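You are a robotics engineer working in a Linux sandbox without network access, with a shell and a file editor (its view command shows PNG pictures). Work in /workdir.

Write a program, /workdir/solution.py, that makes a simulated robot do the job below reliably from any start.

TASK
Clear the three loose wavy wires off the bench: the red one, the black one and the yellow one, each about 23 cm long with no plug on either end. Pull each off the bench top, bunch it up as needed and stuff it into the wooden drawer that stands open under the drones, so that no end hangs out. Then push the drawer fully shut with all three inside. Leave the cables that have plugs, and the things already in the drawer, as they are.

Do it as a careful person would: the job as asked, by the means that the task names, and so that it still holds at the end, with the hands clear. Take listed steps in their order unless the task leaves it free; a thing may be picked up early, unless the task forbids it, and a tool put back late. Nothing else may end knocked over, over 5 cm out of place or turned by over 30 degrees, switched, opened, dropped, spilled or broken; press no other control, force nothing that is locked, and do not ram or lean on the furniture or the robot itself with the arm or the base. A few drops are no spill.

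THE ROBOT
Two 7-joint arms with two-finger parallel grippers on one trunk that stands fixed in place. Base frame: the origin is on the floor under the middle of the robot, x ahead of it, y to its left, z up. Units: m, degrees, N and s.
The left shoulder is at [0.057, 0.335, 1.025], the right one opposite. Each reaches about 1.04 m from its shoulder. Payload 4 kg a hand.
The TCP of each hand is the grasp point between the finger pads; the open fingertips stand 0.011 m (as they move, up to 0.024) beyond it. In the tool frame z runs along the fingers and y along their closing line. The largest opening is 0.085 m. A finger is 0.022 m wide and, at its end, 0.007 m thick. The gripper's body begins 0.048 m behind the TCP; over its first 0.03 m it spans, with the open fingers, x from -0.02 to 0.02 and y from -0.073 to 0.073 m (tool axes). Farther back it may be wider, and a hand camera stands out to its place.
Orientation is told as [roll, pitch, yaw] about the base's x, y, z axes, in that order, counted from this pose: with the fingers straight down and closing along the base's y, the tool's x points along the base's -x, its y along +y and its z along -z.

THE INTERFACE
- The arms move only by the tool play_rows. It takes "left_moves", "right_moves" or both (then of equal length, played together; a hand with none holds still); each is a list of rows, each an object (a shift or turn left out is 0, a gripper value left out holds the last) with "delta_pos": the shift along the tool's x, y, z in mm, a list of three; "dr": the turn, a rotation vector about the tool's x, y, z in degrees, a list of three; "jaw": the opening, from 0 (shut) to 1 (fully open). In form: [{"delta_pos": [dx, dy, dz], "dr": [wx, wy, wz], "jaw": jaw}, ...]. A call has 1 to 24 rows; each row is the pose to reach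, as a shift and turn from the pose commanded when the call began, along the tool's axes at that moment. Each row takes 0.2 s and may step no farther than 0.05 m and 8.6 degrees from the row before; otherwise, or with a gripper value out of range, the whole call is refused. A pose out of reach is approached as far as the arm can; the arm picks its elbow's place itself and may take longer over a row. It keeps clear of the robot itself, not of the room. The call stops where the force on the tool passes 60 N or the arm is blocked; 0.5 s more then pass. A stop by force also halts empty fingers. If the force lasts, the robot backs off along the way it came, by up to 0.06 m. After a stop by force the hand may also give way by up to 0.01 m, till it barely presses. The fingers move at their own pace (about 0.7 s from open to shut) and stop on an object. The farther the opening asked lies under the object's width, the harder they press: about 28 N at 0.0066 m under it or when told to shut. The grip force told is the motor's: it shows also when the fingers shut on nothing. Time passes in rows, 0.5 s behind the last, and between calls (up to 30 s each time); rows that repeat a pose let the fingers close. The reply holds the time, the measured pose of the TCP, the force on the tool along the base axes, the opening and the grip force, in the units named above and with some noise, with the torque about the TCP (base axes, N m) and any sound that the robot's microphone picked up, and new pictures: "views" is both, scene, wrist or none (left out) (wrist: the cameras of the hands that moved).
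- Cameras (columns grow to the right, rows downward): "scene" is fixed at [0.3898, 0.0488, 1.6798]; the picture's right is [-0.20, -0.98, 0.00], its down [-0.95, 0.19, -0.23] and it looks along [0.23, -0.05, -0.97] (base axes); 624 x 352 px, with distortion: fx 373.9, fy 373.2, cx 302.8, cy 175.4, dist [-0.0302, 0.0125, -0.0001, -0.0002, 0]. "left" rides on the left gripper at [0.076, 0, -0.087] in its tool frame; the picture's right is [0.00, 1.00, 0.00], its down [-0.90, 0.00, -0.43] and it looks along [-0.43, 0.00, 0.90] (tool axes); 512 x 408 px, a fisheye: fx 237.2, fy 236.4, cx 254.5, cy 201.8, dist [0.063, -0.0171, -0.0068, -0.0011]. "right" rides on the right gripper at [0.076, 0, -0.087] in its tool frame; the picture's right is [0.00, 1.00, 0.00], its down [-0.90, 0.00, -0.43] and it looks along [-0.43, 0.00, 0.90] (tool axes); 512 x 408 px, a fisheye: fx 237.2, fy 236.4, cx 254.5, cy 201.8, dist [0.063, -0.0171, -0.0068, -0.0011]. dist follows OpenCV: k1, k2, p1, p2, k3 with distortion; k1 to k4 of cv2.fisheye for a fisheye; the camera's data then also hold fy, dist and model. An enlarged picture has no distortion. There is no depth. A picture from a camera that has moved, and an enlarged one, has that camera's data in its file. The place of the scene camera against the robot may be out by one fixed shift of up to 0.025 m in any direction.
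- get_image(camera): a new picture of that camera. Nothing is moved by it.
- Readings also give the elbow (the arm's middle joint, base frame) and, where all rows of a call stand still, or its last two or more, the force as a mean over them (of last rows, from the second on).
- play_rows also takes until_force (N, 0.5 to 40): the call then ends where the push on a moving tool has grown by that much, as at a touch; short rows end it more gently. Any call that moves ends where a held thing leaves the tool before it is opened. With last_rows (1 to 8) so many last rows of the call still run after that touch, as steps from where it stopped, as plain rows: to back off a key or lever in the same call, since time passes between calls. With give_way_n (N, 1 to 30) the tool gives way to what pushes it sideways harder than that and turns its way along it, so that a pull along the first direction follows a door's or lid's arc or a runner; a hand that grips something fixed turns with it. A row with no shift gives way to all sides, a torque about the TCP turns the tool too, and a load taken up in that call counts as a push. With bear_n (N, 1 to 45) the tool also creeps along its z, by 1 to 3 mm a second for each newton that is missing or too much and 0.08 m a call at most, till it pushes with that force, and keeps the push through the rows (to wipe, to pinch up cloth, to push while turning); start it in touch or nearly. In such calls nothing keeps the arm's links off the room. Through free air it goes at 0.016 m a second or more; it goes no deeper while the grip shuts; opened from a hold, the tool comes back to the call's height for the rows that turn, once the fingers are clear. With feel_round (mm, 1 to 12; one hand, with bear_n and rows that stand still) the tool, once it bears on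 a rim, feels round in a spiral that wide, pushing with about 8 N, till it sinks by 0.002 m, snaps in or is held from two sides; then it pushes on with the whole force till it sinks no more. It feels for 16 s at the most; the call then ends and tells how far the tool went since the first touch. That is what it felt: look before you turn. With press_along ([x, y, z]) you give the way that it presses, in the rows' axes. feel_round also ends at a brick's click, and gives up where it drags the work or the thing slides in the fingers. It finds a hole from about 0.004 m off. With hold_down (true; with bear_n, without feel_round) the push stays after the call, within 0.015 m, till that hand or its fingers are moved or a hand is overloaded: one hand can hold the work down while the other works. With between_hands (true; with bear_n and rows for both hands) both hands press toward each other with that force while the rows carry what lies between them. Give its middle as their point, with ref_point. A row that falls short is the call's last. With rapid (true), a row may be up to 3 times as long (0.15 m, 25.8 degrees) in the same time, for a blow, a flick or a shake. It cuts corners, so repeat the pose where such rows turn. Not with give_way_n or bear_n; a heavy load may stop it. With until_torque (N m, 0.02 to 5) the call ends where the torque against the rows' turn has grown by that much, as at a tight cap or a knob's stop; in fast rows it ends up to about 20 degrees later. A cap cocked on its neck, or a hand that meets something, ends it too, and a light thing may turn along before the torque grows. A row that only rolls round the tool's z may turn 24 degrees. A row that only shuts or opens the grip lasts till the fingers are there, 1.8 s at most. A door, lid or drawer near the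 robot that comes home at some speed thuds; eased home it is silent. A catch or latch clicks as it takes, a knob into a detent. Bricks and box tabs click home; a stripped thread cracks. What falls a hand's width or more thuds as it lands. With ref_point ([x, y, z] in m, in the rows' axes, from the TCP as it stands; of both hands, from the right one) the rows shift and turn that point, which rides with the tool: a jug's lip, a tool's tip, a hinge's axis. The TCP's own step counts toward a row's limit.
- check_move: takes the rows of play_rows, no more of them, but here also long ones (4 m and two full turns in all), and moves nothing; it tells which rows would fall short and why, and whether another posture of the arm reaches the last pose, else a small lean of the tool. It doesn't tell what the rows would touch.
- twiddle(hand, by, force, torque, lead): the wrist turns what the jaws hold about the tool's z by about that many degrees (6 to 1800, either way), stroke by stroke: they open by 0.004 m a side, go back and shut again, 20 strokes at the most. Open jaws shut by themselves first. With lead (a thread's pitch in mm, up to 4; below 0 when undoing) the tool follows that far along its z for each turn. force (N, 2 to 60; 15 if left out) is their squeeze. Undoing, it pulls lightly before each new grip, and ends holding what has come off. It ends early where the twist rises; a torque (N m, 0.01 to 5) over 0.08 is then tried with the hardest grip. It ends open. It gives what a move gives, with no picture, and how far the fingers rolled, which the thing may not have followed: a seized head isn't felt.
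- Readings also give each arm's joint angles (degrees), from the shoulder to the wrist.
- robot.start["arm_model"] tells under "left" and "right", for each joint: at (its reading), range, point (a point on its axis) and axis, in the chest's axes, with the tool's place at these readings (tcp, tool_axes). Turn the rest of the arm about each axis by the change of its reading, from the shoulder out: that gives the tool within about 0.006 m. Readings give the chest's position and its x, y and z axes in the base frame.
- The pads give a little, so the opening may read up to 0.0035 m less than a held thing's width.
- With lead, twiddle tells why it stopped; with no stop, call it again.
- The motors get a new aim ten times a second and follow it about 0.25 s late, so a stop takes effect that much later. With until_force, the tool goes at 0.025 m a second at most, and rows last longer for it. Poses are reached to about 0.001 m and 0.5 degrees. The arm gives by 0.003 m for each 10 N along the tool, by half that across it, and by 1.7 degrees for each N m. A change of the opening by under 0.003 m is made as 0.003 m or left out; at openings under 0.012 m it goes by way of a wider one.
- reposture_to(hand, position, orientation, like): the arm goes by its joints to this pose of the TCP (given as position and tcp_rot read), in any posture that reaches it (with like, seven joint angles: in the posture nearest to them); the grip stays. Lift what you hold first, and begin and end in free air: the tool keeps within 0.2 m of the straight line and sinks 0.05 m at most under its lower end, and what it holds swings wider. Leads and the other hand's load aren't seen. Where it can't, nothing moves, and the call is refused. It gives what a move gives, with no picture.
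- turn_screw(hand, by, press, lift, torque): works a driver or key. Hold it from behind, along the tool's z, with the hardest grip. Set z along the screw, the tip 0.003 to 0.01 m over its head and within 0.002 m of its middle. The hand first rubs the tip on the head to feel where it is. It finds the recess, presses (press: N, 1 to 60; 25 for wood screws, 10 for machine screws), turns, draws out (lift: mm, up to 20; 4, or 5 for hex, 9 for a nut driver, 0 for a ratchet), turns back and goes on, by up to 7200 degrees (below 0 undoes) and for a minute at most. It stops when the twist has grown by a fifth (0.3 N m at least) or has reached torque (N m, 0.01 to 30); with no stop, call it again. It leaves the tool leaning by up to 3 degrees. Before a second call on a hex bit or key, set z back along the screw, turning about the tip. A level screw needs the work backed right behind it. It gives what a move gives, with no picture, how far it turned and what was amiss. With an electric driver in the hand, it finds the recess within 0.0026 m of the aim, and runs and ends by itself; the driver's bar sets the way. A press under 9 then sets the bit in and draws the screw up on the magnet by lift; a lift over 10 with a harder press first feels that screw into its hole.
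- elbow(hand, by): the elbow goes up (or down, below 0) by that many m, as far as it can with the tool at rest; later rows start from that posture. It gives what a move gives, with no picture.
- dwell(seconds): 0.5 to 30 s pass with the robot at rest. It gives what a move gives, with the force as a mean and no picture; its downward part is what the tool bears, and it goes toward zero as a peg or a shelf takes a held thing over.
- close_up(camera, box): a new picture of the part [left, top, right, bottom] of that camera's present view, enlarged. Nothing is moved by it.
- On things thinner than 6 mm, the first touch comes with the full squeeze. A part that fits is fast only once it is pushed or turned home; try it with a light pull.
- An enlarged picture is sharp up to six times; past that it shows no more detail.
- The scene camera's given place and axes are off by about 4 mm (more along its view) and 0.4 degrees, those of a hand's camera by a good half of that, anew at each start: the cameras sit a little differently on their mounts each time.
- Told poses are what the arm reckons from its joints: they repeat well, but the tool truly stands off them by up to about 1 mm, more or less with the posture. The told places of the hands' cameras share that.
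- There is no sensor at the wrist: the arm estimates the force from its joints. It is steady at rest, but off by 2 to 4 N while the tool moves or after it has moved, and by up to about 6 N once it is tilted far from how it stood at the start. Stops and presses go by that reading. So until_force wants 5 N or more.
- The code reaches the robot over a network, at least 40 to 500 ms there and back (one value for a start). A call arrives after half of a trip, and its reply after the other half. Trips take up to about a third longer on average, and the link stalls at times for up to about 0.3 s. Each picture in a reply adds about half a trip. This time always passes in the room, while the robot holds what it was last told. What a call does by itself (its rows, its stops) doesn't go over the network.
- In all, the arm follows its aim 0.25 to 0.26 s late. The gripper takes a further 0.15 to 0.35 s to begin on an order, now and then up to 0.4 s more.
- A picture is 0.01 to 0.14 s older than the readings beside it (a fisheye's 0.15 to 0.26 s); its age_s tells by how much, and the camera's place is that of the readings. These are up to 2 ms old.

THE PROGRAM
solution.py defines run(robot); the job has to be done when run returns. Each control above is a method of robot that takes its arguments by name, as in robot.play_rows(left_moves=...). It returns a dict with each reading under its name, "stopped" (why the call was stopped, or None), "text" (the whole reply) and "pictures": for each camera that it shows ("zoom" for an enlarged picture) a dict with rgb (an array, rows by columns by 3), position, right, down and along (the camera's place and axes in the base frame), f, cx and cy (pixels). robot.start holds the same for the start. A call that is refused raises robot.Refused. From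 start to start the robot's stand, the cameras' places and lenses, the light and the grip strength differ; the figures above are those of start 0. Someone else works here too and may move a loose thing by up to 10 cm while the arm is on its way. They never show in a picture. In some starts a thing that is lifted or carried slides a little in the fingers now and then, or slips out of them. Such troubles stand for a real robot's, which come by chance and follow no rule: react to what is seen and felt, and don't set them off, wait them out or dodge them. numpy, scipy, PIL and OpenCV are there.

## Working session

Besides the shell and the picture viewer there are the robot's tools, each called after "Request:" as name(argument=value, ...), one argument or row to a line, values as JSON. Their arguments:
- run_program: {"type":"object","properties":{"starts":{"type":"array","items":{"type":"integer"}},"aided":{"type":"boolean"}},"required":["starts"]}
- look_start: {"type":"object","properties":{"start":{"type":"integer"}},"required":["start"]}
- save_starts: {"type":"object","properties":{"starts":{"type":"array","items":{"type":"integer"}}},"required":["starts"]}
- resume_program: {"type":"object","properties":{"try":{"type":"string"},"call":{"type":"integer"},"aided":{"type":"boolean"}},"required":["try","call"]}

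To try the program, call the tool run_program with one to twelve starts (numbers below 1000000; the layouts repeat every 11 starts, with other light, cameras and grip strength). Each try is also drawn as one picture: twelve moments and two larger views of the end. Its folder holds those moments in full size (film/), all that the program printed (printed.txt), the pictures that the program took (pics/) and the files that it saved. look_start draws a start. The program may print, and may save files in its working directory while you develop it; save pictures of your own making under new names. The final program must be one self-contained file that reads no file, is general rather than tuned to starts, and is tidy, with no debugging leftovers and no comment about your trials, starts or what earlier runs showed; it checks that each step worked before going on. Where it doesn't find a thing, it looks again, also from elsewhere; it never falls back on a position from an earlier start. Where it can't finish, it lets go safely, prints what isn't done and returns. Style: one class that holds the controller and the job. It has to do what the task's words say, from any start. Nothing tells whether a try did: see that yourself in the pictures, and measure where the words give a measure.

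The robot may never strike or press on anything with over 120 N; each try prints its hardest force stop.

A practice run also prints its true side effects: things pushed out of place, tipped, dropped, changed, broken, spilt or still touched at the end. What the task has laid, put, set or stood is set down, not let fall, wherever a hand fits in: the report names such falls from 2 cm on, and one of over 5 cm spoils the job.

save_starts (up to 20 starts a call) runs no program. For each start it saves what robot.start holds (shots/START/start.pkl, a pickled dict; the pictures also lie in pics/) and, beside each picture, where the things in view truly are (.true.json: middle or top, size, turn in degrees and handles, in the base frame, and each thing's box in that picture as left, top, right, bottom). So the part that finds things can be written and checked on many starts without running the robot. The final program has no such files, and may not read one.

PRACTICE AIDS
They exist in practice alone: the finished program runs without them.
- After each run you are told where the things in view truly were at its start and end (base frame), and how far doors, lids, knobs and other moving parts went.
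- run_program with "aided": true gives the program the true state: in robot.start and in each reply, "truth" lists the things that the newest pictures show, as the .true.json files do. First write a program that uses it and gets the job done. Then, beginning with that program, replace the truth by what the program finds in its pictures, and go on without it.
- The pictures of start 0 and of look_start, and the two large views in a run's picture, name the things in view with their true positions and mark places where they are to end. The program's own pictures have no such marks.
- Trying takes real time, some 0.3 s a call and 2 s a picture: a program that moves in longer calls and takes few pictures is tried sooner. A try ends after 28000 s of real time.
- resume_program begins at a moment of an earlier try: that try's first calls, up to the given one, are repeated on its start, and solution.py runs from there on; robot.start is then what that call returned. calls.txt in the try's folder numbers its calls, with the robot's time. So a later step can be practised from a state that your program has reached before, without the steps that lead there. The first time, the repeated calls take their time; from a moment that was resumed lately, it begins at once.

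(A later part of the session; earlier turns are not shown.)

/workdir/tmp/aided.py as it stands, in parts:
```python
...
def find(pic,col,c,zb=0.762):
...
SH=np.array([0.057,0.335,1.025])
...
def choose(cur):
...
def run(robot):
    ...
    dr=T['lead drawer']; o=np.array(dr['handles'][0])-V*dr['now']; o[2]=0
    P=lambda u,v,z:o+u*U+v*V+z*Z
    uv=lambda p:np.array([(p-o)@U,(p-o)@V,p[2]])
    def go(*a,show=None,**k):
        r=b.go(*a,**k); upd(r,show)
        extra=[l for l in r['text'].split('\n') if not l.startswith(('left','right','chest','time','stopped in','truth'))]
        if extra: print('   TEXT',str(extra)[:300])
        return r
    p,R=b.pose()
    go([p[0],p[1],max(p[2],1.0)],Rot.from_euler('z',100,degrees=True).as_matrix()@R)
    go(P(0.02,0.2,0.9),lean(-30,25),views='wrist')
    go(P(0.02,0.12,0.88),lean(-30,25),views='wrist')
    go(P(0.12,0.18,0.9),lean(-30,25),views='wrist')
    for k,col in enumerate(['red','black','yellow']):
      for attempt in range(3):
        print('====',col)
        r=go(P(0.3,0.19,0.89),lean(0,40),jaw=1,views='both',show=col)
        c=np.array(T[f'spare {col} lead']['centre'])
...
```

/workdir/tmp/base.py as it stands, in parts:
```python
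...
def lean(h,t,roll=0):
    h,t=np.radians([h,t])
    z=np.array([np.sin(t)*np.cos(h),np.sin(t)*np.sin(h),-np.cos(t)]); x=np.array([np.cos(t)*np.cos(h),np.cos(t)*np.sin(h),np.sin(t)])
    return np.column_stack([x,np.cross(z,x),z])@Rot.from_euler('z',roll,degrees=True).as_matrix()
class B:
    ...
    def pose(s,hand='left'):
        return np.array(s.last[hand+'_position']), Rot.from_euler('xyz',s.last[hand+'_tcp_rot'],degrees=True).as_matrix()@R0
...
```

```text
truly, at the start (base frame, m): spare red lead middle [0.898, 0.303, 0.762]; lead drawer middle [0.629, -0.089, 0.657], slid to 0.3 (shut 0.0, open 0.32); spare black lead middle [0.948, 0.254, 0.762]; spare yellow lead middle [0.997, 0.204, 0.762]; blue drone motor one middle [0.612, -0.19, 0.908], turned to -0.0 degrees (shut 0.0, open 360.0); skid drone motor three middle [0.655, -0.489, 0.901], turned to 0.0 degrees (shut 0.0, open 360.0); adapter cord middle [0.605, -0.385, 0.766]; two-pin plug middle [0.547, -0.443, 0.767], turned -131.0 degrees; grey battery plug middle [0.677, -0.289, 0.764], turned 138.0 degrees; blue drone motor four middle [0.751, -0.489, 0.927], turned to -0.0 degrees (shut 0.0, open 360.0); mains adapter middle [0.637, -0.471, 0.775], turned 91.0 degrees; grey battery black lead middle [0.717, -0.256, 0.766]; grey battery red lead middle [0.721, -0.261, 0.766]; blue-armed drone middle [0.824, -0.298, 0.88], turned -135.0 degrees; black pigtail lead middle [0.785, -0.272, 0.762]; grey battery middle [0.795, -0.228, 0.77], turned 38.0 degrees
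truly, at the end (base frame, m): lead drawer middle [0.841, -0.302, 0.657], slid to 0.0 (shut 0.0, open 0.32); blue drone motor one middle [0.612, -0.19, 0.908], turned to -0.0 degrees (shut 0.0, open 360.0); skid drone motor three middle [0.655, -0.489, 0.901], turned to 0.0 degrees (shut 0.0, open 360.0); adapter cord middle [0.605, -0.385, 0.766]; two-pin plug middle [0.547, -0.443, 0.767], turned -131.0 degrees; grey battery plug middle [0.677, -0.289, 0.764], turned 138.0 degrees; blue drone motor four middle [0.751, -0.489, 0.927], turned to -0.0 degrees (shut 0.0, open 360.0); mains adapter middle [0.637, -0.471, 0.775], turned 91.0 degrees; blue drone motor two middle [0.9, -0.105, 0.882], turned to 0.0 degrees (shut 0.0, open 360.0); red battery plug middle [0.807, -0.177, 0.764], turned -101.0 degrees; grey battery black lead middle [0.717, -0.256, 0.766]; grey battery red lead middle [0.721, -0.261, 0.766]; blue battery middle [0.894, -0.124, 0.773], turned 131.0 degrees; slim battery middle [0.916, -0.097, 0.777], turned 123.0 degrees; blue-armed drone middle [0.824, -0.298, 0.88], turned -135.0 degrees; red battery red lead middle [0.868, -0.178, 0.766]
truly, parts that move: lead drawer slides from 0 (shut) to 320 (open) mm: 300 at the start, -0 to 300 on the way, 0 at the end; blue drone motor one turns from 0 (shut) to 360 (open) degrees: -0 at the start, -0 to -0 on the way, -0 at the end; skid drone motor three turns from 0 (shut) to 360 (open) degrees: 0 at the start, 0 to 0 on the way, 0 at the end; blue drone motor four turns from 0 (shut) to 360 (open) degrees: -0 at the start, -0 to -0 on the way, -0 at the end; blue drone motor two turns from 0 (shut) to 360 (open) degrees: 0 at the start, 0 to 0 on the way, 0 at the end; radio roll stick turns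 from -25 (shut) to 25 (open) degrees: -0 at the start, -0 to -0 on the way, -0 at the end
.3   ] 0.3 F [-1.7, 1.5, 0.4] w 0.0848 0.1 j [28.1, 48.2, -2.6, 69.6, 2.3, 37.1, -1.1] stop None
   TRUTH spare red lead [0.0255 0.061  0.638 ] [[0.129, 0.017, 0.64], [0.132, 0.019, 0.641], [-0.076, 0.113, 0.643], [-0.074, 0.106, 0.641]] 0.643
   TRUTH spare black lead [0.029  0.0659 0.637 ] [[0.128, 0.019, 0.637], [0.136, 0.023, 0.637], [-0.072, 0.122, 0.638], [-0.07, 0.114, 0.637]] 0.638
   TRUTH spare yellow lead [0.0233 0.0773 0.64  ] [[0.106, -0.003, 0.643], [0.106, 0.019, 0.64], [-0.065, 0.133, 0.637], [-0.081, 0.127, 0.639]] 0.643
t 128.0 at [0.5755 0.1553 0.8597] err [ 0.2157 -0.4107 -0.3   ] 0.2 F [-1.5, 0.8, -1.0] w 0.0 23.7 j [-22.8, 41.0, -40.1, 118.3, 11.7, -3.7, 30.8] stop None
t 130.4 at [0.5677 0.1493 0.7096] err [-0.5132  0.6604 -0.4   ] 0.3 F [-1.9, 0.5, -1.8] w 0.0 24.5 j [-21.3, 69.1, -30.9, 122.7, 22.5, -38.2, 39.9] stop None
t 133.3 at [0.5852 0.1326 0.7105] err [-18.3685  19.3157   0.5   ] 0.3 F [-1.5, 0.4, 0.1] w 0.0 24.2 j [-18.6, 68.8, -31.5, 119.4, 20.7, -36.0, 38.8] stop stopped in row 8 (left hand): the force on the tool changed by as much as was asked; the commanded pose now lies on the row's line, as far along as the tool got
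t 138.2 at [ 0.776  -0.0587  0.7099] err [-4.3452  4.7924 -0.1   ] 0.3 F [-13.5, 10.4, 3.9] w 0.0 32.6 j [7.7, 76.1, -29.8, 69.8, 8.7, -5.6, 31.7] stop None
t 141.8 at [ 0.7966 -0.0803  0.7112] err [-26.1716  25.6188   1.2   ] 0.3 F [-5.0, 4.6, 2.1] w 0.0 24.1 j [10.1, 78.4, -30.0, 62.3, 8.7, -1.4, 31.5] stop stopped in row 12 (left hand): the force on the tool changed by as much as was asked; the commanded pose now lies on the row's line, as far along as the tool got
   TEXT ['heard: thud']
[0.0596 0.0066 0.7112] {'name': 'lead drawer', 'centre': [0.841, -0.302, 0.657], 'handles': [[0.759, -0.127, 0.676]], 'moves': 'slides', 'axis': [-0.71, 0.71, 0.0], 'now': -0.0, 'shut_open': [0.0, 0.32]}
t 144.0 at [ 0.7169 -0.0016  0.7397] err [ 0.1944 -1.7472 -0.3   ] 0.4 F [-1.9, -0.1, -2.8] w 0.0 24.0 j [0.5, 68.1, -30.9, 89.9, 10.3, -16.1, 31.8] stop None
t 147.4 at [0.6612 0.0566 0.878 ] err [ 1.0629 -0.1157 -2.    ] 0.2 F [-1.5, -1.2, -1.2] w 0.0 23.8 j [5.4, 43.0, -21.6, 87.6, 3.3, 24.3, 24.2] stop None
   TRUTH spare red lead [ 0.0255 -0.2388  0.638 ] [[0.129, -0.283, 0.64], [0.132, -0.281, 0.641], [-0.076, -0.186, 0.642], [-0.074, -0.194, 0.641]] 0.642
   TRUTH spare black lead [ 0.0283 -0.2346  0.637 ] [[0.128, -0.281, 0.637], [0.136, -0.277, 0.637], [-0.072, -0.178, 0.638], [-0.069, -0.186, 0.637]] 0.638

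start 5: the program ran to its end; ended at 113 s after 54 calls; force stops 0; side effects: none; picture: runs/004_start5/film.png
truly, at the start (base frame, m): spare red lead middle [0.934, 0.339, 0.762]; lead drawer middle [0.665, -0.054, 0.657], slid to 0.3 (shut 0.0, open 0.32); spare black lead middle [0.983, 0.289, 0.762]; spare yellow lead middle [1.033, 0.24, 0.762]; blue drone motor one middle [0.648, -0.154, 0.908], turned to -0.0 degrees (shut 0.0, open 360.0); adapter cord middle [0.641, -0.349, 0.766]; two-pin plug middle [0.582, -0.408, 0.767], turned -131.0 degrees; skid drone motor three middle [0.691, -0.453, 0.901], turned to 0.0 degrees (shut 0.0, open 360.0); grey battery plug middle [0.712, -0.254, 0.764], turned 138.0 degrees; grey battery black lead middle [0.752, -0.221, 0.766]; mains adapter middle [0.673, -0.435, 0.775], turned 91.0 degrees; grey battery red lead middle [0.756, -0.226, 0.766]; black wire reel middle [0.513, -0.143, 0.647], turned -135.0 degrees; blue drone motor four middle [0.787, -0.453, 0.927], turned to -0.0 degrees (shut 0.0, open 360.0); blue landing foot middle [0.675, 0.048, 0.65], turned -135.0 degrees; red landing foot middle [0.626, -0.001, 0.65], turned -135.0 degrees
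truly, at the end (base frame, m): lead drawer middle [0.877, -0.266, 0.657], slid to 0.0 (shut 0.0, open 0.32); blue drone motor one middle [0.648, -0.154, 0.908], turned to -0.0 degrees (shut 0.0, open 360.0); blue drone motor two middle [0.935, -0.07, 0.882], turned to 0.0 degrees (shut 0.0, open 360.0); red battery plug middle [0.843, -0.142, 0.764], turned -101.0 degrees; adapter cord middle [0.641, -0.349, 0.766]; two-pin plug middle [0.582, -0.408, 0.767], turned -131.0 degrees; blue battery middle [0.929, -0.089, 0.773], turned 131.0 degrees; slim battery middle [0.951, -0.062, 0.777], turned 123.0 degrees; skid drone motor three middle [0.691, -0.453, 0.901], turned to 0.0 degrees (shut 0.0, open 360.0); red battery red lead middle [0.903, -0.142, 0.766]; grey battery middle [0.83, -0.192, 0.77], turned 38.0 degrees; grey battery plug middle [0.712, -0.254, 0.764], turned 138.0 degrees; red battery black lead middle [0.899, -0.148, 0.766]; grey battery black lead middle [0.752, -0.221, 0.766]; grey battery red lead middle [0.756, -0.226, 0.766]; big battery middle [0.991, -0.062, 0.778], turned 117.0 degrees
truly, parts that move: lead drawer slides from 0 (shut) to 320 (open) mm: 300 at the start, -0 to 300 on the way, 0 at the end; blue drone motor one turns from 0 (shut) to 360 (open) degrees: -0 at the start, -0 to -0 on the way, -0 at the end; skid drone motor three turns from 0 (shut) to 360 (open) degrees: 0 at the start, 0 to 0 on the way, 0 at the end; blue drone motor four turns from 0 (shut) to 360 (open) degrees: -0 at the start, -0 to -0 on the way, -0 at the end; blue drone motor two turns from 0 (shut) to 360 (open) degrees: 0 at the start, 0 to 0 on the way, 0 at the end; tool drawer slides from 0 (shut) to 320 (open) mm: 0 at the start, 0 to 0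 on the way, 0 at the end; radio roll stick turns from -25 (shut) to 25 (open) degrees: -0 at the start, -0 to -0 on the way, -0 at the end; radio power key slides from 0 (shut) to 2 (open) mm: -0 at the start, -0 to -0 on the way, -0 at the end
 ] err [-1.3346  0.3082  0.    ] 0.1 F [1.1, 0.4, -2.3] w 0.0216 0.1 j [54.1, 58.7, 38.1, 68.9, -4.7, 30.3, -46.8] stop None
   TRUTH spare yellow lead [0.0325 0.0836 0.639 ] [[0.12, 0.031, 0.641], [0.138, 0.039, 0.643], [-0.051, 0.164, 0.641], [-0.05, 0.144, 0.638]] 0.643
t 95.2 at [0.7237 0.0069 0.881 ] err [0.2786 0.0371 1.    ] 0.3 F [1.2, -0.8, -1.1] w 0.0851 0.0 j [24.9, 50.1, -0.4, 65.1, -2.5, 39.8, 6.5] stop None
   TRUTH spare red lead [0.0438 0.0907 0.637 ] [[0.122, 0.005, 0.637], [0.122, 0.018, 0.637], [-0.037, 0.164, 0.637], [-0.045, 0.164, 0.637]] 0.637
   TRUTH spare black lead [0.0396 0.0879 0.637 ] [[0.115, 0.001, 0.637], [0.116, 0.013, 0.637], [-0.039, 0.161, 0.637], [-0.052, 0.159, 0.637]] 0.637
   TRUTH spare yellow lead [0.0325 0.0836 0.639 ] [[0.12, 0.031, 0.641], [0.138, 0.039, 0.643], [-0.051, 0.164, 0.641], [-0.05, 0.144, 0.638]] 0.643
t 97.5 at [0.6102 0.19   0.8591] err [-0.0843 -0.7107 -0.9   ] 0.2 F [0.9, -0.5, -2.2] w 0.0 31.5 j [-28.8, 44.8, -43.0, 112.0, 2.9, 2.6, 45.3] stop None
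t 99.2 at [0.6031 0.1838 0.7094] err [-0.1132  0.1604 -0.6   ] 0.2 F [0.9, 1.1, 0.1] w 0.0 32.6 j [-32.8, 74.0, -41.6, 116.1, 16.3, -25.6, 55.3] stop None
t 101.6 at [0.6201 0.1666 0.71  ] err [-18.4685  18.3157   0.    ] 0.1 F [1.0, -1.4, 0.1] w 0.0 32.0 j [-29.6, 73.7, -41.6, 113.1, 14.7, -24.5, 54.2] stop stopped in row 9 (left hand): the force on the tool changed by as much as was asked; the commanded pose now lies on the row's line, as far along as the tool got
t 106.0 at [ 0.8134 -0.0261  0.7101] err [-1.9452  2.3924  0.1   ] 0.4 F [-6.6, 4.9, 2.6] w 0.0 33.6 j [2.8, 79.6, -35.1, 62.6, 2.3, 1.6, 45.0] stop None
t 108.8 at [ 0.8325 -0.0446  0.71  ] err [-25.2716  26.3188   0.    ] 0.5 F [-3.6, 4.1, 0.0] w 0.0 32.5 j [6.4, 81.0, -33.0, 55.8, 1.5, 4.5, 43.5] stop stopped in row 11 (left hand): the force on the tool changed by as much as was asked; the commanded pose now lies on the row's line, as far along as the tool got
   TEXT ['heard: thud']
[0.0607 0.0065 0.71  ] {'name': 'lead drawer', 'centre': [0.877, -0.266, 0.657], 'handles': [[0.794, -0.092, 0.676]], 'moves': 'slides', 'axis': [-0.71, 0.71, 0.0], 'now': -0.0, 'shut_open': [0.0, 0.32]}
t 110.3 at [0.7522 0.0352 0.7396] err [ 0.4944  0.0528 -0.4   ] 0.3 F [2.8, -0.5, 0.8] w 0.0 32.1 j [-7.2, 72.1, -38.1, 84.2, 5.2, -8.9, 45.7] stop None
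t 112.4 at [0.6957 0.0929 0.8798] err [ 0.5629  1.1843 -0.2   ] 0.3 F [2.2, -0.8, -0.3] w 0.0 32.4 j [1.7, 45.1, -20.8, 82.5, -1.9, 28.1, 33.1] stop None

start 6: the program ran to its end; ended at 123 s after 54 calls; force stops 0; side effects: none; picture: runs/004_start6/film.png
truly, at the start (base frame, m): spare red lead middle [0.898, 0.374, 0.762]; lead drawer middle [0.629, -0.019, 0.657], slid to 0.3 (shut 0.0, open 0.32); spare black lead middle [0.948, 0.324, 0.762]; spare yellow lead middle [0.997, 0.275, 0.762]; blue drone motor one middle [0.612, -0.119, 0.908], turned to -0.0 degrees (shut 0.0, open 360.0); adapter cord middle [0.605, -0.314, 0.766]; two-pin plug middle [0.547, -0.372, 0.767], turned -131.0 degrees; grey battery plug middle [0.677, -0.219, 0.764], turned 138.0 degrees; mains adapter middle [0.637, -0.4, 0.775], turned 91.0 degrees; grey battery black lead middle [0.717, -0.185, 0.766]; grey battery red lead middle [0.721, -0.191, 0.766]; blue drone motor four middle [0.751, -0.418, 0.927], turned to -0.0 degrees (shut 0.0, open 360.0); blue-armed drone middle [0.824, -0.228, 0.88], turned -135.0 degrees; black wire reel middle [0.477, -0.107, 0.647], turned -135.0 degrees; black pigtail lead middle [0.785, -0.201, 0.762]; grey battery middle [0.795, -0.157, 0.77], turned 38.0 degrees
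truly, at the end (base frame, m): lead drawer middle [0.841, -0.231, 0.657], slid to 0.0 (shut 0.0, open 0.32); blue drone motor one middle [0.612, -0.119, 0.908], turned to -0.0 degrees (shut 0.0, open 360.0); adapter cord middle [0.605, -0.314, 0.766]; two-pin plug middle [0.547, -0.372, 0.767], turned -131.0 degrees; grey battery plug middle [0.677, -0.219, 0.764], turned 138.0 degrees; blue drone motor two middle [0.9, -0.034, 0.882], turned to 0.0 degrees (shut 0.0, open 360.0); red battery plug middle [0.807, -0.107, 0.764], turned -101.0 degrees; mains adapter middle [0.637, -0.4, 0.775], turned 91.0 degrees; grey battery black lead middle [0.717, -0.185, 0.766]; blue battery middle [0.894, -0.053, 0.773], turned 131.0 degrees; grey battery red lead middle [0.721, -0.191, 0.766]; slim battery middle [0.916, -0.026, 0.777], turned 123.0 degrees; blue drone motor four middle [0.751, -0.418, 0.927], turned to -0.0 degrees (shut 0.0, open 360.0); red battery red lead middle [0.868, -0.107, 0.766]; grey battery middle [0.795, -0.157, 0.77], turned 38.0 degrees; red battery black lead middle [0.864, -0.113, 0.766]
truly, parts that move: lead drawer slides from 0 (shut) to 320 (open) mm: 300 at the start, -0 to 300 on the way, 0 at the end; blue drone motor one turns from 0 (shut) to 360 (open) degrees: -0 at the start, -0 to -0 on the way, -0 at the end; blue drone motor four turns from 0 (shut) to 360 (open) degrees: -0 at the start, -0 to -0 on the way, -0 at the end; blue drone motor two turns from 0 (shut) to 360 (open) degrees: 0 at the start, 0 to 0 on the way, 0 at the end; radio roll stick turns from -25 (shut) to 25 (open) degrees: -0 at the start, -0 to -0 on the way, -0 at the end
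 ] [[0.12, -0.004, 0.645], [0.122, 0.007, 0.642], [-0.031, 0.157, 0.643], [-0.043, 0.155, 0.644]] 0.645
t 104.7 at [0.6884 0.0432 0.8799] err [-0.0214  0.3371 -0.1   ] 0.2 F [0.5, -0.6, -0.1] w 0.0852 0.1 j [15.3, 45.4, -14.6, 77.2, 13.6, 33.9, -2.8] stop None
   TRUTH spare red lead [0.0481 0.0879 0.637 ] [[0.13, 0.006, 0.637], [0.129, 0.018, 0.637], [-0.036, 0.158, 0.637], [-0.044, 0.156, 0.637]] 0.637
   TRUTH spare black lead [0.029  0.0617 0.637 ] [[0.12, 0.004, 0.639], [0.131, 0.008, 0.64], [-0.06, 0.135, 0.638], [-0.059, 0.123, 0.637]] 0.64
   TRUTH spare yellow lead [0.046  0.0829 0.64  ] [[0.12, -0.004, 0.645], [0.122, 0.007, 0.642], [-0.031, 0.157, 0.643], [-0.043, 0.155, 0.644]] 0.645
t 107.2 at [0.5747 0.2272 0.8603] err [-0.5843  0.4893  0.3   ] 0.3 F [2.1, -0.1, -1.9] w 0.0 26.5 j [-38.4, 44.3, -48.0, 118.3, 23.6, 1.4, 29.1] stop None
t 109.2 at [0.5684 0.2186 0.7094] err [ 0.1868 -1.0396 -0.6   ] 0.2 F [1.4, 0.5, -1.6] w 0.0 27.0 j [-34.1, 70.0, -32.8, 121.9, 32.8, -31.2, 40.4] stop None
t 111.6 at [0.5851 0.2037 0.7101] err [-18.4685  19.4157   0.1   ] 0.2 F [0.1, -0.5, -1.3] w 0.0 26.7 j [-31.2, 69.8, -33.3, 119.4, 30.8, -30.1, 39.4] stop stopped in row 8 (left hand): the force on the tool changed by as much as was asked; the commanded pose now lies on the row's line, as far along as the tool got
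t 116.2 at [0.777  0.0119 0.7091] err [-3.3452  4.3924 -0.9   ] 0.5 F [-8.3, 8.7, 2.9] w 0.0 22.9 j [-2.4, 76.3, -35.1, 75.2, 18.4, -5.8, 30.6] stop None
t 119.3 at [ 0.7962 -0.009   0.7097] err [-26.5716  25.9188  -0.3   ] 0.3 F [-3.3, 3.8, 1.2] w 0.0 26.1 j [0.4, 77.9, -35.1, 68.8, 18.1, -2.1, 30.0] stop stopped in row 12 (left hand): the force on the tool changed by as much as was asked; the commanded pose now lies on the row's line, as far along as the tool got
   TEXT ['heard: thud']
[0.0595 0.0071 0.7097] {'name': 'lead drawer', 'centre': [0.841, -0.231, 0.657], 'handles': [[0.759, -0.056, 0.676]], 'moves': 'slides', 'axis': [-0.71, 0.71, 0.0], 'now': -0.0, 'shut_open': [0.0, 0.32]}
t 121.1 at [0.716  0.0702 0.7392] err [-0.7056 -0.9472 -0.8   ] 0.3 F [0.8, -1.2, -1.4] w 0.0 26.5 j [-10.2, 68.5, -34.6, 93.8, 19.8, -14.7, 31.0] stop None
t 123.2 at [0.6599 0.1277 0.8798] err [-0.2371 -0.0157 -0.2   ] 0.2 F [-0.1, -0.1, 0.0] w 0.0 26.1 j [-8.8, 43.1, -32.1, 91.8, 12.2, 24.2, 24.0] stop None
   TRUTH spare red lead [ 0.0488 -0.2127  0.637 ] [[0.129, -0.295, 0.637], [0.129, -0.282, 0.637], [-0.035, -0.143, 0.637], [-0.044, -0.144, 0.637]] 0.637

start 7: the program ran to its end; ended at 136 s after 54 calls; force stops 0; side effects: none; picture: runs/004_start7/film.png
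truly, at the start (base frame, m): spare red lead middle [0.899, 0.303, 0.762]; lead drawer middle [0.629, -0.09, 0.657], slid to 0.3 (shut 0.0, open 0.32); spare black lead middle [0.948, 0.254, 0.762]; spare yellow lead middle [0.998, 0.204, 0.762]; blue drone motor one middle [0.612, -0.19, 0.908], turned to -0.0 degrees (shut 0.0, open 360.0); adapter cord middle [0.605, -0.385, 0.766]; two-pin plug middle [0.547, -0.443, 0.767], turned -131.0 degrees; grey battery plug middle [0.677, -0.29, 0.764], turned 138.0 degrees; mains adapter middle [0.637, -0.471, 0.775], turned 91.0 degrees; grey battery black lead middle [0.717, -0.256, 0.766]; grey battery red lead middle [0.721, -0.261, 0.766]; blue-armed drone middle [0.824, -0.298, 0.88], turned -135.0 degrees; black pigtail lead middle [0.784, -0.272, 0.762]; grey battery middle [0.795, -0.228, 0.77], turned 38.0 degrees; black wire reel middle [0.477, -0.178, 0.647], turned -135.0 degrees; printer power key middle [0.339, -0.606, 0.784], slid to -0.0 (shut 0.0, open 0.002)
truly, at the end (base frame, m): lead drawer middle [0.841, -0.302, 0.657], slid to 0.0 (shut 0.0, open 0.32); blue drone motor one middle [0.612, -0.19, 0.908], turned to -0.0 degrees (shut 0.0, open 360.0); adapter cord middle [0.605, -0.385, 0.766]; two-pin plug middle [0.547, -0.443, 0.767], turned -131.0 degrees; grey battery plug middle [0.677, -0.29, 0.764], turned 138.0 degrees; mains adapter middle [0.637, -0.471, 0.775], turned 91.0 degrees; blue drone motor two middle [0.899, -0.105, 0.882], turned to 0.0 degrees (shut 0.0, open 360.0); grey battery black lead middle [0.717, -0.256, 0.766]; grey battery red lead middle [0.721, -0.261, 0.766]; red battery plug middle [0.807, -0.177, 0.764], turned -101.0 degrees; blue battery middle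 [0.894, -0.124, 0.773], turned 131.0 degrees; slim battery middle [0.916, -0.097, 0.777], turned 123.0 degrees; blue-armed drone middle [0.824, -0.298, 0.88], turned -135.0 degrees; grey battery middle [0.795, -0.228, 0.77], turned 38.0 degrees; red battery red lead middle [0.868, -0.178, 0.766]; red battery black lead middle [0.864, -0.184, 0.766]
truly, parts that move: lead drawer slides from 0 (shut) to 320 (open) mm: 300 at the start, -0 to 300 on the way, 0 at the end; blue drone motor one turns from 0 (shut) to 360 (open) degrees: -0 at the start, -0 to -0 on the way, -0 at the end; printer power key slides from 0 (shut) to 2 (open) mm: -0 at the start, -0 to -0 on the way, -0 at the end; blue drone motor two turns from 0 (shut) to 360 (open) degrees: 0 at the start, 0 to 0 on the way, 0 at the end; radio roll stick turns from -25 (shut) to 25 (open) degrees: -0 at the start, -0 to -0 on the way, -0 at the end
  0.2371 -0.4   ] 0.5 F [0.7, 1.9, 1.9] w 0.0851 0.1 j [28.6, 48.6, -1.4, 68.4, 0.6, 38.5, 0.4] stop None
   TRUTH spare red lead [0.0276 0.0617 0.639 ] [[0.129, 0.008, 0.649], [0.129, 0.008, 0.649], [-0.071, 0.118, 0.652], [-0.07, 0.114, 0.65]] 0.652
   TRUTH spare black lead [0.0339 0.0766 0.641 ] [[0.105, -0.015, 0.647], [0.107, -0.003, 0.645], [-0.045, 0.152, 0.638], [-0.057, 0.15, 0.639]] 0.647
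   TRUTH spare yellow lead [0.0198 0.0596 0.643 ] [[0.117, -0.002, 0.657], [0.117, -0.002, 0.657], [-0.076, 0.123, 0.654], [-0.076, 0.123, 0.654]] 0.657
t 118.3 at [0.5747 0.1559 0.8603] err [-0.5843  0.1893  0.3   ] 0.4 F [-0.6, 1.6, 0.3] w 0.0 33.2 j [-23.1, 41.0, -40.4, 118.6, 9.9, -4.1, 32.5] stop None
t 120.5 at [0.5672 0.1484 0.7093] err [-1.0132 -0.2396 -0.7   ] 0.2 F [0.9, 3.4, -0.1] w 0.0 32.7 j [-21.3, 69.4, -31.4, 122.9, 21.3, -38.6, 41.6] stop None
t 123.1 at [0.5849 0.1321 0.7096] err [-18.6685  18.8157  -0.4   ] 0.2 F [1.7, 2.7, 0.0] w 0.0 32.8 j [-18.7, 69.1, -31.9, 119.6, 19.4, -36.5, 40.4] stop stopped in row 9 (left hand): the force on the tool changed by as much as was asked; the commanded pose now lies on the row's line, as far along as the tool got
t 127.9 at [ 0.7777 -0.0601  0.7086] err [-2.6452  3.3924 -1.4   ] 0.6 F [-5.0, 9.4, 3.3] w 0.0 33.5 j [7.5, 76.6, -30.5, 68.7, 8.0, -4.5, 33.0] stop None
t 131.2 at [ 0.7958 -0.0804  0.7113] err [-26.9716  25.5188   1.3   ] 0.5 F [-4.4, 6.1, 4.3] w 0.0 33.2 j [9.9, 78.4, -30.4, 62.0, 7.6, -0.7, 32.3] stop stopped in row 12 (left hand): the force on the tool changed by as much as was asked; the commanded pose now lies on the row's line, as far along as the tool got
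   TEXT ['heard: thud']
[0.059  0.0071 0.7113] {'name': 'lead drawer', 'centre': [0.841, -0.302, 0.657], 'handles': [[0.759, -0.127, 0.676]], 'moves': 'slides', 'axis': [-0.71, 0.71, 0.0], 'now': -0.0, 'shut_open': [0.0, 0.32]}
t 133.1 at [ 0.7167 -0.0003  0.7389] err [-0.0056 -0.4472 -1.1   ] 0.6 F [1.9, 2.1, 0.4] w 0.0 32.8 j [-0.4, 68.7, -31.9, 90.1, 10.1, -16.4, 33.2] stop None
t 135.6 at [0.6595 0.0563 0.8807] err [-0.6371 -0.4157  0.7   ] 0.2 F [-0.3, 1.1, 1.0] w 0.0 33.0 j [6.5, 42.3, -20.3, 88.0, 2.0, 24.3, 24.9] stop None
   TRUTH spare red lead [ 0.0276 -0.2381  0.639 ] [[0.129, -0.292, 0.649], [0.129, -0.292, 0.649], [-0.071, -0.182, 0.652], [-0.07, -0.186, 0.65]] 0.652
   TRUTH spare black lead [ 0.0332 -0.2226  0.641 ] [[0.105, -0.314, 0.647], [0.107, -0.302, 0.645], [-0.045, -0.148, 0.638], [-0.056, -0.149, 0.639]] 0.647

start 8: the program ran to its end; ended at 124 s after 54 calls; force stops 0; side effects: none; picture: runs/004_start8/film.png
truly, at the start (base frame, m): spare red lead middle [0.934, 0.339, 0.762]; lead drawer middle [0.665, -0.054, 0.657], slid to 0.3 (shut 0.0, open 0.32); spare black lead middle [0.983, 0.289, 0.762]; spare yellow lead middle [1.033, 0.24, 0.762]; blue drone motor one middle [0.648, -0.154, 0.908], turned to -0.0 degrees (shut 0.0, open 360.0); adapter cord middle [0.641, -0.349, 0.766]; two-pin plug middle [0.582, -0.408, 0.767], turned -131.0 degrees; skid drone motor three middle [0.691, -0.453, 0.901], turned to 0.0 degrees (shut 0.0, open 360.0); grey battery plug middle [0.712, -0.254, 0.764], turned 138.0 degrees; grey battery black lead middle [0.752, -0.221, 0.766]; grey battery red lead middle [0.756, -0.226, 0.766]; mains adapter middle [0.673, -0.435, 0.775], turned 91.0 degrees; black wire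 reel middle [0.513, -0.143, 0.647], turned -135.0 degrees; blue drone motor four middle [0.787, -0.453, 0.927], turned to -0.0 degrees (shut 0.0, open 360.0); blue-armed drone middle [0.86, -0.263, 0.88], turned -135.0 degrees; red wire reel middle [0.576, -0.079, 0.647], turned -135.0 degrees
truly, at the end (base frame, m): lead drawer middle [0.877, -0.266, 0.657], slid to 0.0 (shut 0.0, open 0.32); blue drone motor one middle [0.648, -0.154, 0.908], turned to -0.0 degrees (shut 0.0, open 360.0); blue drone motor two middle [0.935, -0.07, 0.882], turned to 0.0 degrees (shut 0.0, open 360.0); red battery plug middle [0.843, -0.142, 0.764], turned -101.0 degrees; blue battery middle [0.929, -0.089, 0.773], turned 131.0 degrees; slim battery middle [0.951, -0.062, 0.777], turned 123.0 degrees; adapter cord middle [0.641, -0.349, 0.766]; two-pin plug middle [0.582, -0.408, 0.767], turned -131.0 degrees; skid drone motor three middle [0.691, -0.453, 0.901], turned to 0.0 degrees (shut 0.0, open 360.0); grey battery middle [0.83, -0.192, 0.77], turned 38.0 degrees; red battery red lead middle [0.903, -0.142, 0.766]; grey battery plug middle [0.712, -0.254, 0.764], turned 138.0 degrees; red battery black lead middle [0.899, -0.148, 0.766]; grey battery black lead middle [0.752, -0.221, 0.766]; grey battery red lead middle [0.756, -0.226, 0.766]; big battery middle [0.991, -0.062, 0.778], turned 117.0 degrees
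truly, parts that move: lead drawer slides from 0 (shut) to 320 (open) mm: 300 at the start, -0 to 300 on the way, 0 at the end; blue drone motor one turns from 0 (shut) to 360 (open) degrees: -0 at the start, -0 to -0 on the way, -0 at the end; skid drone motor three turns from 0 (shut) to 360 (open) degrees: 0 at the start, 0 to 0 on the way, 0 at the end; blue drone motor four turns from 0 (shut) to 360 (open) degrees: -0 at the start, -0 to -0 on the way, -0 at the end; blue drone motor two turns from 0 (shut) to 360 (open) degrees: 0 at the start, 0 to 0 on the way, 0 at the end; tool drawer slides from 0 (shut) to 320 (open) mm: 0 at the start, 0 to 0 on the way, 0 at the end; radio roll stick turns from -25 (shut) to 25 (open) degrees: -0 at the start, -0 to -0 on the way, -0 at the end; radio power key slides from 0 (shut) to 2 (open) mm: -0 at the start, -0 to -0 on the way, -0 at the end
d [0.0205 0.0758 0.639 ] [[0.1, -0.006, 0.641], [0.101, 0.014, 0.639], [-0.066, 0.136, 0.637], [-0.082, 0.13, 0.638]] 0.641
t 104.0 at [0.7232 0.0063 0.8783] err [-0.2214 -0.5629 -1.7   ] 0.5 F [1.2, -0.1, 1.2] w 0.0848 0.1 j [25.0, 50.1, -0.1, 65.5, -2.9, 39.2, 6.4] stop None
   TRUTH spare red lead [0.0269 0.0624 0.637 ] [[0.117, 0.005, 0.637], [0.129, 0.009, 0.637], [-0.065, 0.132, 0.637], [-0.063, 0.12, 0.637]] 0.637
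   TRUTH spare black lead [0.0445 0.0886 0.638 ] [[0.126, 0.007, 0.64], [0.125, 0.019, 0.639], [-0.04, 0.155, 0.639], [-0.052, 0.152, 0.64]] 0.64
   TRUTH spare yellow lead [0.0205 0.0758 0.639 ] [[0.1, -0.006, 0.641], [0.101, 0.014, 0.639], [-0.066, 0.136, 0.637], [-0.082, 0.13, 0.638]] 0.641
t 106.6 at [0.6104 0.1912 0.8612] err [0.1157 0.4893 1.2   ] 0.1 F [0.4, -1.0, 0.8] w 0.0 26.4 j [-28.9, 44.5, -42.9, 111.7, 2.1, 3.3, 45.9] stop None
t 109.2 at [0.6029 0.1831 0.7099] err [-0.3132 -0.5396 -0.1   ] 0.2 F [1.1, -0.2, 4.1] w 0.0 26.7 j [-32.9, 74.0, -42.0, 116.1, 15.3, -25.4, 56.4] stop None
t 111.6 at [0.6196 0.1674 0.7104] err [-18.9685  19.1157   0.4   ] 0.2 F [-1.1, 0.5, 2.1] w 0.0 26.6 j [-29.9, 73.8, -42.0, 113.1, 13.8, -24.2, 55.4] stop stopped in row 8 (left hand): the force on the tool changed by as much as was asked; the commanded pose now lies on the row's line, as far along as the tool got
t 116.1 at [ 0.8121 -0.0252  0.7097] err [-3.2452  3.2924 -0.3   ] 0.6 F [-9.6, 4.4, 5.4] w 0.0 33.6 j [2.9, 79.3, -34.6, 63.0, 0.6, 1.4, 46.0] stop None
t 119.1 at [ 0.8324 -0.0436  0.7104] err [-25.3716  27.3188   0.4   ] 0.3 F [-3.2, 1.0, 4.7] w 0.0 25.4 j [5.5, 81.5, -34.4, 55.5, 0.7, 5.3, 45.8] stop stopped in row 11 (left hand): the force on the tool changed by as much as was asked; the commanded pose now lies on the row's line, as far along as the tool got
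   TEXT ['heard: thud']
[0.0614 0.0073 0.7104] {'name': 'lead drawer', 'centre': [0.877, -0.266, 0.657], 'handles': [[0.794, -0.092, 0.676]], 'moves': 'slides', 'axis': [-0.71, 0.71, 0.0], 'now': -0.0, 'shut_open': [0.0, 0.32]}
t 120.9 at [0.7511 0.034  0.74  ] err [-0.6056 -1.1472  0.    ] 0.4 F [1.0, -2.5, 0.3] w 0.0 26.5 j [-6.9, 71.8, -37.8, 84.6, 3.5, -9.4, 46.7] stop None
t 123.6 at [0.6947 0.091  0.8789] err [-0.4371 -0.7157 -1.1   ] 0.3 F [1.5, -0.1, 0.4] w 0.0 26.5 j [3.1, 44.8, -19.0, 82.9, -3.7, 27.6, 34.0] stop None
   TRUTH spare red lead [ 0.0269 -0.2374  0.637 ] [[0.117, -0.295, 0.637], [0.129, -0.291, 0.637], [-0.065, -0.168, 0.637], [-0.063, -0.18, 0.637]] 0.637

start 9: the program ran to its end; ended at 112 s after 54 calls; force stops 0; side effects: none; picture: runs/004_start9/film.png
truly, at the start (base frame, m): spare red lead middle [0.898, 0.374, 0.762]; lead drawer middle [0.629, -0.019, 0.657], slid to 0.3 (shut 0.0, open 0.32); spare black lead middle [0.948, 0.324, 0.762]; spare yellow lead middle [0.997, 0.275, 0.762]; blue drone motor one middle [0.612, -0.119, 0.908], turned to -0.0 degrees (shut 0.0, open 360.0); skid drone motor three middle [0.655, -0.418, 0.901], turned to 0.0 degrees (shut 0.0, open 360.0); adapter cord middle [0.605, -0.314, 0.766]; grey battery plug middle [0.677, -0.219, 0.764], turned 138.0 degrees; two-pin plug middle [0.547, -0.372, 0.767], turned -131.0 degrees; grey battery black lead middle [0.717, -0.185, 0.766]; grey battery red lead middle [0.721, -0.191, 0.766]; blue drone motor four middle [0.751, -0.418, 0.927], turned to -0.0 degrees (shut 0.0, open 360.0); blue-armed drone middle [0.824, -0.228, 0.88], turned -135.0 degrees; mains adapter middle [0.637, -0.4, 0.775], turned 91.0 degrees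; black pigtail lead middle [0.785, -0.201, 0.762]; grey battery middle [0.795, -0.157, 0.77], turned 38.0 degrees
truly, at the end (base frame, m): lead drawer middle [0.841, -0.231, 0.657], slid to 0.0 (shut 0.0, open 0.32); blue drone motor one middle [0.612, -0.119, 0.908], turned to -0.0 degrees (shut 0.0, open 360.0); blue drone motor two middle [0.9, -0.034, 0.882], turned to 0.0 degrees (shut 0.0, open 360.0); red battery plug middle [0.807, -0.107, 0.764], turned -101.0 degrees; skid drone motor three middle [0.655, -0.418, 0.901], turned to 0.0 degrees (shut 0.0, open 360.0); blue battery middle [0.894, -0.053, 0.773], turned 131.0 degrees; slim battery middle [0.916, -0.026, 0.777], turned 123.0 degrees; adapter cord middle [0.605, -0.314, 0.766]; grey battery plug middle [0.677, -0.219, 0.764], turned 138.0 degrees; two-pin plug middle [0.547, -0.372, 0.767], turned -131.0 degrees; red battery red lead middle [0.868, -0.107, 0.766]; grey battery middle [0.795, -0.157, 0.77], turned 38.0 degrees; red battery black lead middle [0.864, -0.113, 0.766]; grey battery black lead middle [0.717, -0.185, 0.766]; grey battery red lead middle [0.721, -0.191, 0.766]; big battery middle [0.955, -0.027, 0.778], turned 117.0 degrees
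truly, parts that move: lead drawer slides from 0 (shut) to 320 (open) mm: 300 at the start, -0 to 300 on the way, 0 at the end; blue drone motor one turns from 0 (shut) to 360 (open) degrees: -0 at the start, -0 to -0 on the way, -0 at the end; skid drone motor three turns from 0 (shut) to 360 (open) degrees: 0 at the start, 0 to 0 on the way, 0 at the end; blue drone motor four turns from 0 (shut) to 360 (open) degrees: -0 at the start, -0 to -0 on the way, -0 at the end; blue drone motor two turns from 0 (shut) to 360 (open) degrees: 0 at the start, 0 to 0 on the way, 0 at the end; tool drawer slides from 0 (shut) to 320 (open) mm: 0 at the start, 0 to 0 on the way, 0 at the end; radio roll stick turns from -25 (shut) to 25 (open) degrees: -0 at the start, -0 to -0 on the way, -0 at the end; radio power key slides from 0 (shut) to 2 (open) mm: -0 at the start, -0 to -0 on the way, -0 at the end
445 0.0886 0.639 ] [[0.129, 0.01, 0.641], [0.129, 0.019, 0.64], [-0.041, 0.157, 0.64], [-0.049, 0.156, 0.642]] 0.642
t 94.0 at [0.6884 0.0424 0.88  ] err [-0.0214 -0.4629  0.    ] 0.1 F [-0.3, -0.5, 1.6] w 0.0851 0.2 j [11.6, 46.6, -22.0, 76.7, 22.9, 35.5, -9.5] stop None
   TRUTH spare red lead [0.0255 0.0667 0.637 ] [[0.122, 0.014, 0.637], [0.13, 0.017, 0.637], [-0.07, 0.131, 0.637], [-0.068, 0.119, 0.637]] 0.637
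   TRUTH spare black lead [0.0255 0.0624 0.638 ] [[0.116, 0.006, 0.637], [0.128, 0.009, 0.637], [-0.069, 0.13, 0.64], [-0.067, 0.121, 0.64]] 0.64
   TRUTH spare yellow lead [0.0445 0.0886 0.639 ] [[0.129, 0.01, 0.641], [0.129, 0.019, 0.64], [-0.041, 0.157, 0.64], [-0.049, 0.156, 0.642]] 0.642
t 96.5 at [0.5744 0.2265 0.86  ] err [-0.8843 -0.2107  0.    ] 0.1 F [-1.6, 0.3, 1.3] w 0.0 28.8 j [-38.6, 44.5, -48.5, 118.1, 33.1, 1.8, 19.6] stop None
t 98.3 at [0.5689 0.2198 0.7101] err [0.6868 0.1604 0.1   ] 0.1 F [-1.6, 0.6, 2.0] w 0.0 29.3 j [-30.1, 67.4, -27.1, 121.8, 39.4, -34.2, 30.8] stop None
t 100.6 at [0.5849 0.203  0.7099] err [-18.6685  18.7157  -0.1   ] 0.1 F [-3.1, 1.2, 3.4] w 0.0 29.4 j [-27.2, 67.4, -27.6, 119.4, 37.2, -33.1, 29.8] stop stopped in row 8 (left hand): the force on the tool changed by as much as was asked; the commanded pose now lies on the row's line, as far along as the tool got
t 105.1 at [0.7761 0.0116 0.709 ] err [-4.2452  4.0924 -1.    ] 0.4 F [-12.9, 7.8, 6.3] w 0.0 29.8 j [-1.6, 75.7, -33.3, 75.6, 26.8, -6.8, 20.6] stop None
t 108.1 at [ 0.797  -0.0091  0.7101] err [-25.7716  25.8188   0.1   ] 0.3 F [-5.2, 2.3, 3.7] w 0.0 28.8 j [0.5, 77.9, -34.9, 68.6, 27.2, -2.0, 20.8] stop stopped in row 12 (left hand): the force on the tool changed by as much as was asked; the commanded pose now lies on the row's line, as far along as the tool got
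   TEXT ['heard: thud']
[0.06   0.0065 0.7101] {'name': 'lead drawer', 'centre': [0.841, -0.231, 0.657], 'handles': [[0.759, -0.056, 0.676]], 'moves': 'slides', 'axis': [-0.71, 0.71, 0.0], 'now': -0.0, 'shut_open': [0.0, 0.32]}
t 109.6 at [0.7174 0.0705 0.7408] err [ 0.6944 -0.6472  0.8   ] 0.3 F [-1.0, -0.2, -0.2] w 0.0 29.8 j [-8.3, 67.1, -31.3, 93.9, 26.7, -15.8, 21.4] stop None
t 111.6 at [0.6595 0.1286 0.8795] err [-0.6371  0.8843 -0.5   ] 0.3 F [-0.3, 0.1, 1.9] w 0.0 29.5 j [-11.7, 44.5, -37.0, 91.9, 20.4, 24.7, 17.5] stop None
   TRUTH spare red lead [ 0.0255 -0.2332  0.637 ] [[0.122, -0.286, 0.637], [0.13, -0.283, 0.637], [-0.07, -0.169, 0.637], [-0.067, -0.182, 0.637]] 0.637
```

```bash
cd /workdir; grep -H -E "MOVED|LOST|not found|TEXT" runs/004*/printed.txt | grep -v thud | cut -c1-200; for d in runs/003* runs/004*; do echo $d $(grep -oE " w 0\.00[0-9]+ " $d/printed.txt | uniq | tr -d 'w\n'); done; grep -h "stopped in row" runs/004_start[015]/printed.txt | awk '{print $4,$5,$6,$7}' | tr '\n' ';'
```

```text
runs/003_start2 0.0011 0.0017 0.0011
runs/004_start0 0.0017 0.0024
runs/004_start1 0.0021 0.0015 0.0025 0.0021
runs/004_start4 0.0012 0.0016
runs/004_start5 0.0016 0.0019 0.0016
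runs/004_start6 0.002 0.0012 0.002
runs/004_start7 0.0015 0.0011 0.0015
runs/004_start8 0.0013 0.0017
runs/004_start9 0.0017 0.002 0.0017
[0.8871 0.3819 0.7863] err;[0.7241 0.021 0.662 ];[0.9309 0.3352 0.7853] err;[0.7246 0.0214 0.6633] err;[0.977 0.2822 0.7827] err;[0.724 0.0206 0.6637] err;[0.5852 0.2036 0.7097] err;[ 0.7961 -0.0095 0.7104];[0.8868 0.3108 0.7856] err;[ 0.7244 -0.0508 0.6616];[0.9345 0.2611 0.784 ];[ 0.7242 -0.0496 0.6629];[0.9853 0.2166 0.7822] err;[ 0.7241 -0.0492 0.6644];[0.5845 0.1319 0.7104] err;[ 0.797 -0.0799 0.7109];[0.9201 0.3508 0.7863] err;[ 0.7592 -0.0143 0.6607];[0.9678 0.2992 0.7837] err;[ 0.7589 -0.0149 0.6633];[1.0139 0.2519 0.7804] err;[ 0.7591 -0.0145 0.6638];[0.6201 0.1666 0.71 ];[ 0.8325 -0.0446 0.71;
```

```bash
cd /workdir; python3 - <<'E'
s=open('tmp/aided.py').read()
head=s[:s.index("    p,R=b.pose()\n    go([p[0],p[1],max")]
body='''    import json,builtins
    log=open('log.txt','w')
    globals()['print']=lambda *a,**k: builtins.print(*a,file=log,flush=True)
    def station(name,target,tilt0):
        h=np.degrees(np.arctan2(*(target-SH)[1::-1]))
        for tilt in range(tilt0,60,5):
            R=lean(h,tilt); al=R@np.array([-0.43,0,0.903])
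            cam=target-al*((target[2]-1.01)/al[2]); p=cam-R@np.array([0.076,0,-0.087])
            if np.linalg.norm(p-0.3095*R[:,2]-SH)<0.70: break
        f=np.array([np.cos(np.radians(h)),np.sin(np.radians(h)),0]); l=np.cross(Z,f)
        for d in (-0.07*f-0.045*l,0*f,-0.07*f+0.045*l):
            r=go(p+d,R,jaw=1,views='wrist',show='spare')
            shots.append((name,r['pictures']['left'],{k:v for k,v in T.items() if 'spare' in k}))
    shots=[]
    b.go([0.38,-0.34,1.08],hand='right')
    p,R=b.pose()
    go([p[0],p[1],max(p[2],1.0)],Rot.from_euler('z',100,degrees=True).as_matrix()@R)
    for q in ((-0.14,0.26),(-0.14,0.14),(0.06,0.14),(0.06,0.26)):
        r=go(P(*q,1.0),lean(-45,25),views='wrist'); shots.append(('survey',r['pictures']['left'],{}))
    station('drawer0',P(0.02,0.07,0.64),35)
    seed=int(robot.start['left_position'][0]*1e4+robot.start['right_position'][2]*1e4)
    rng=np.random.default_rng(seed)
    for k,col in enumerate(['red','black','yellow']):
        station('wing%d'%k,P(0.4,0.13,0.76),30)
        r=b.last
        c=np.array(T[f'spare {col} lead']['centre'])
        cur=find(shots[-2][1],col,c)
        if cur is None: continue
        _,p,h,tilt,_,_,_=choose(cur)
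        R=lean(h,tilt)
        r=go(p+[0,0,0.05],R,jaw=0.35,views='wrist',show=col); shots.append(('hover%d'%k,r['pictures']['left'],{}))
        go(p+[0,0,0.008],R,step=0.015)
        r=go(p-[0,0,0.012],R,step=0.002,until_force=6,views='wrist'); shots.append(('touch%d'%k,r['pictures']['left'],{}))
        go(jaw=0,hold=1)
        p,R=b.pose()
        r=go(p+[0,0,0.06],step=0.015,views='wrist',show=col); shots.append(('held%d'%k,r['pictures']['left'],{}))
        R=lean(15,45)
        go(P(0.27,0.11,0.845),R,step=0.02)
        u=[0.03,rng.uniform(0.1,0.25),rng.uniform(0.1,0.25)][(k+seed)%3]
        go(P(u,0.08+(u-0.03)/8,0.845),R,step=0.02,show=col)
        r=go(jaw=0.2,hold=3,views='wrist')
        builtins.print(col,'dropped at',round(u,3),r['text'].split('\\n')[-1][:40])
        go(b.pose()[0]+[0,0,0.04])
        station('gap%d'%k,P(0.17,0.1,0.72),30)
        station('drawer%d'%(k+1),P(0.02,0.07,0.64),35)
        robot.elbow(hand='left',by=0.1); b.last=robot.dwell(seconds=0.5)
    import pickle; pickle.dump((o,shots),open('shots.pkl','wb'))
'''
open('solution.py','w').write(open('tmp/base.py').read()+head+body)
E
```

```text
(no output)
```

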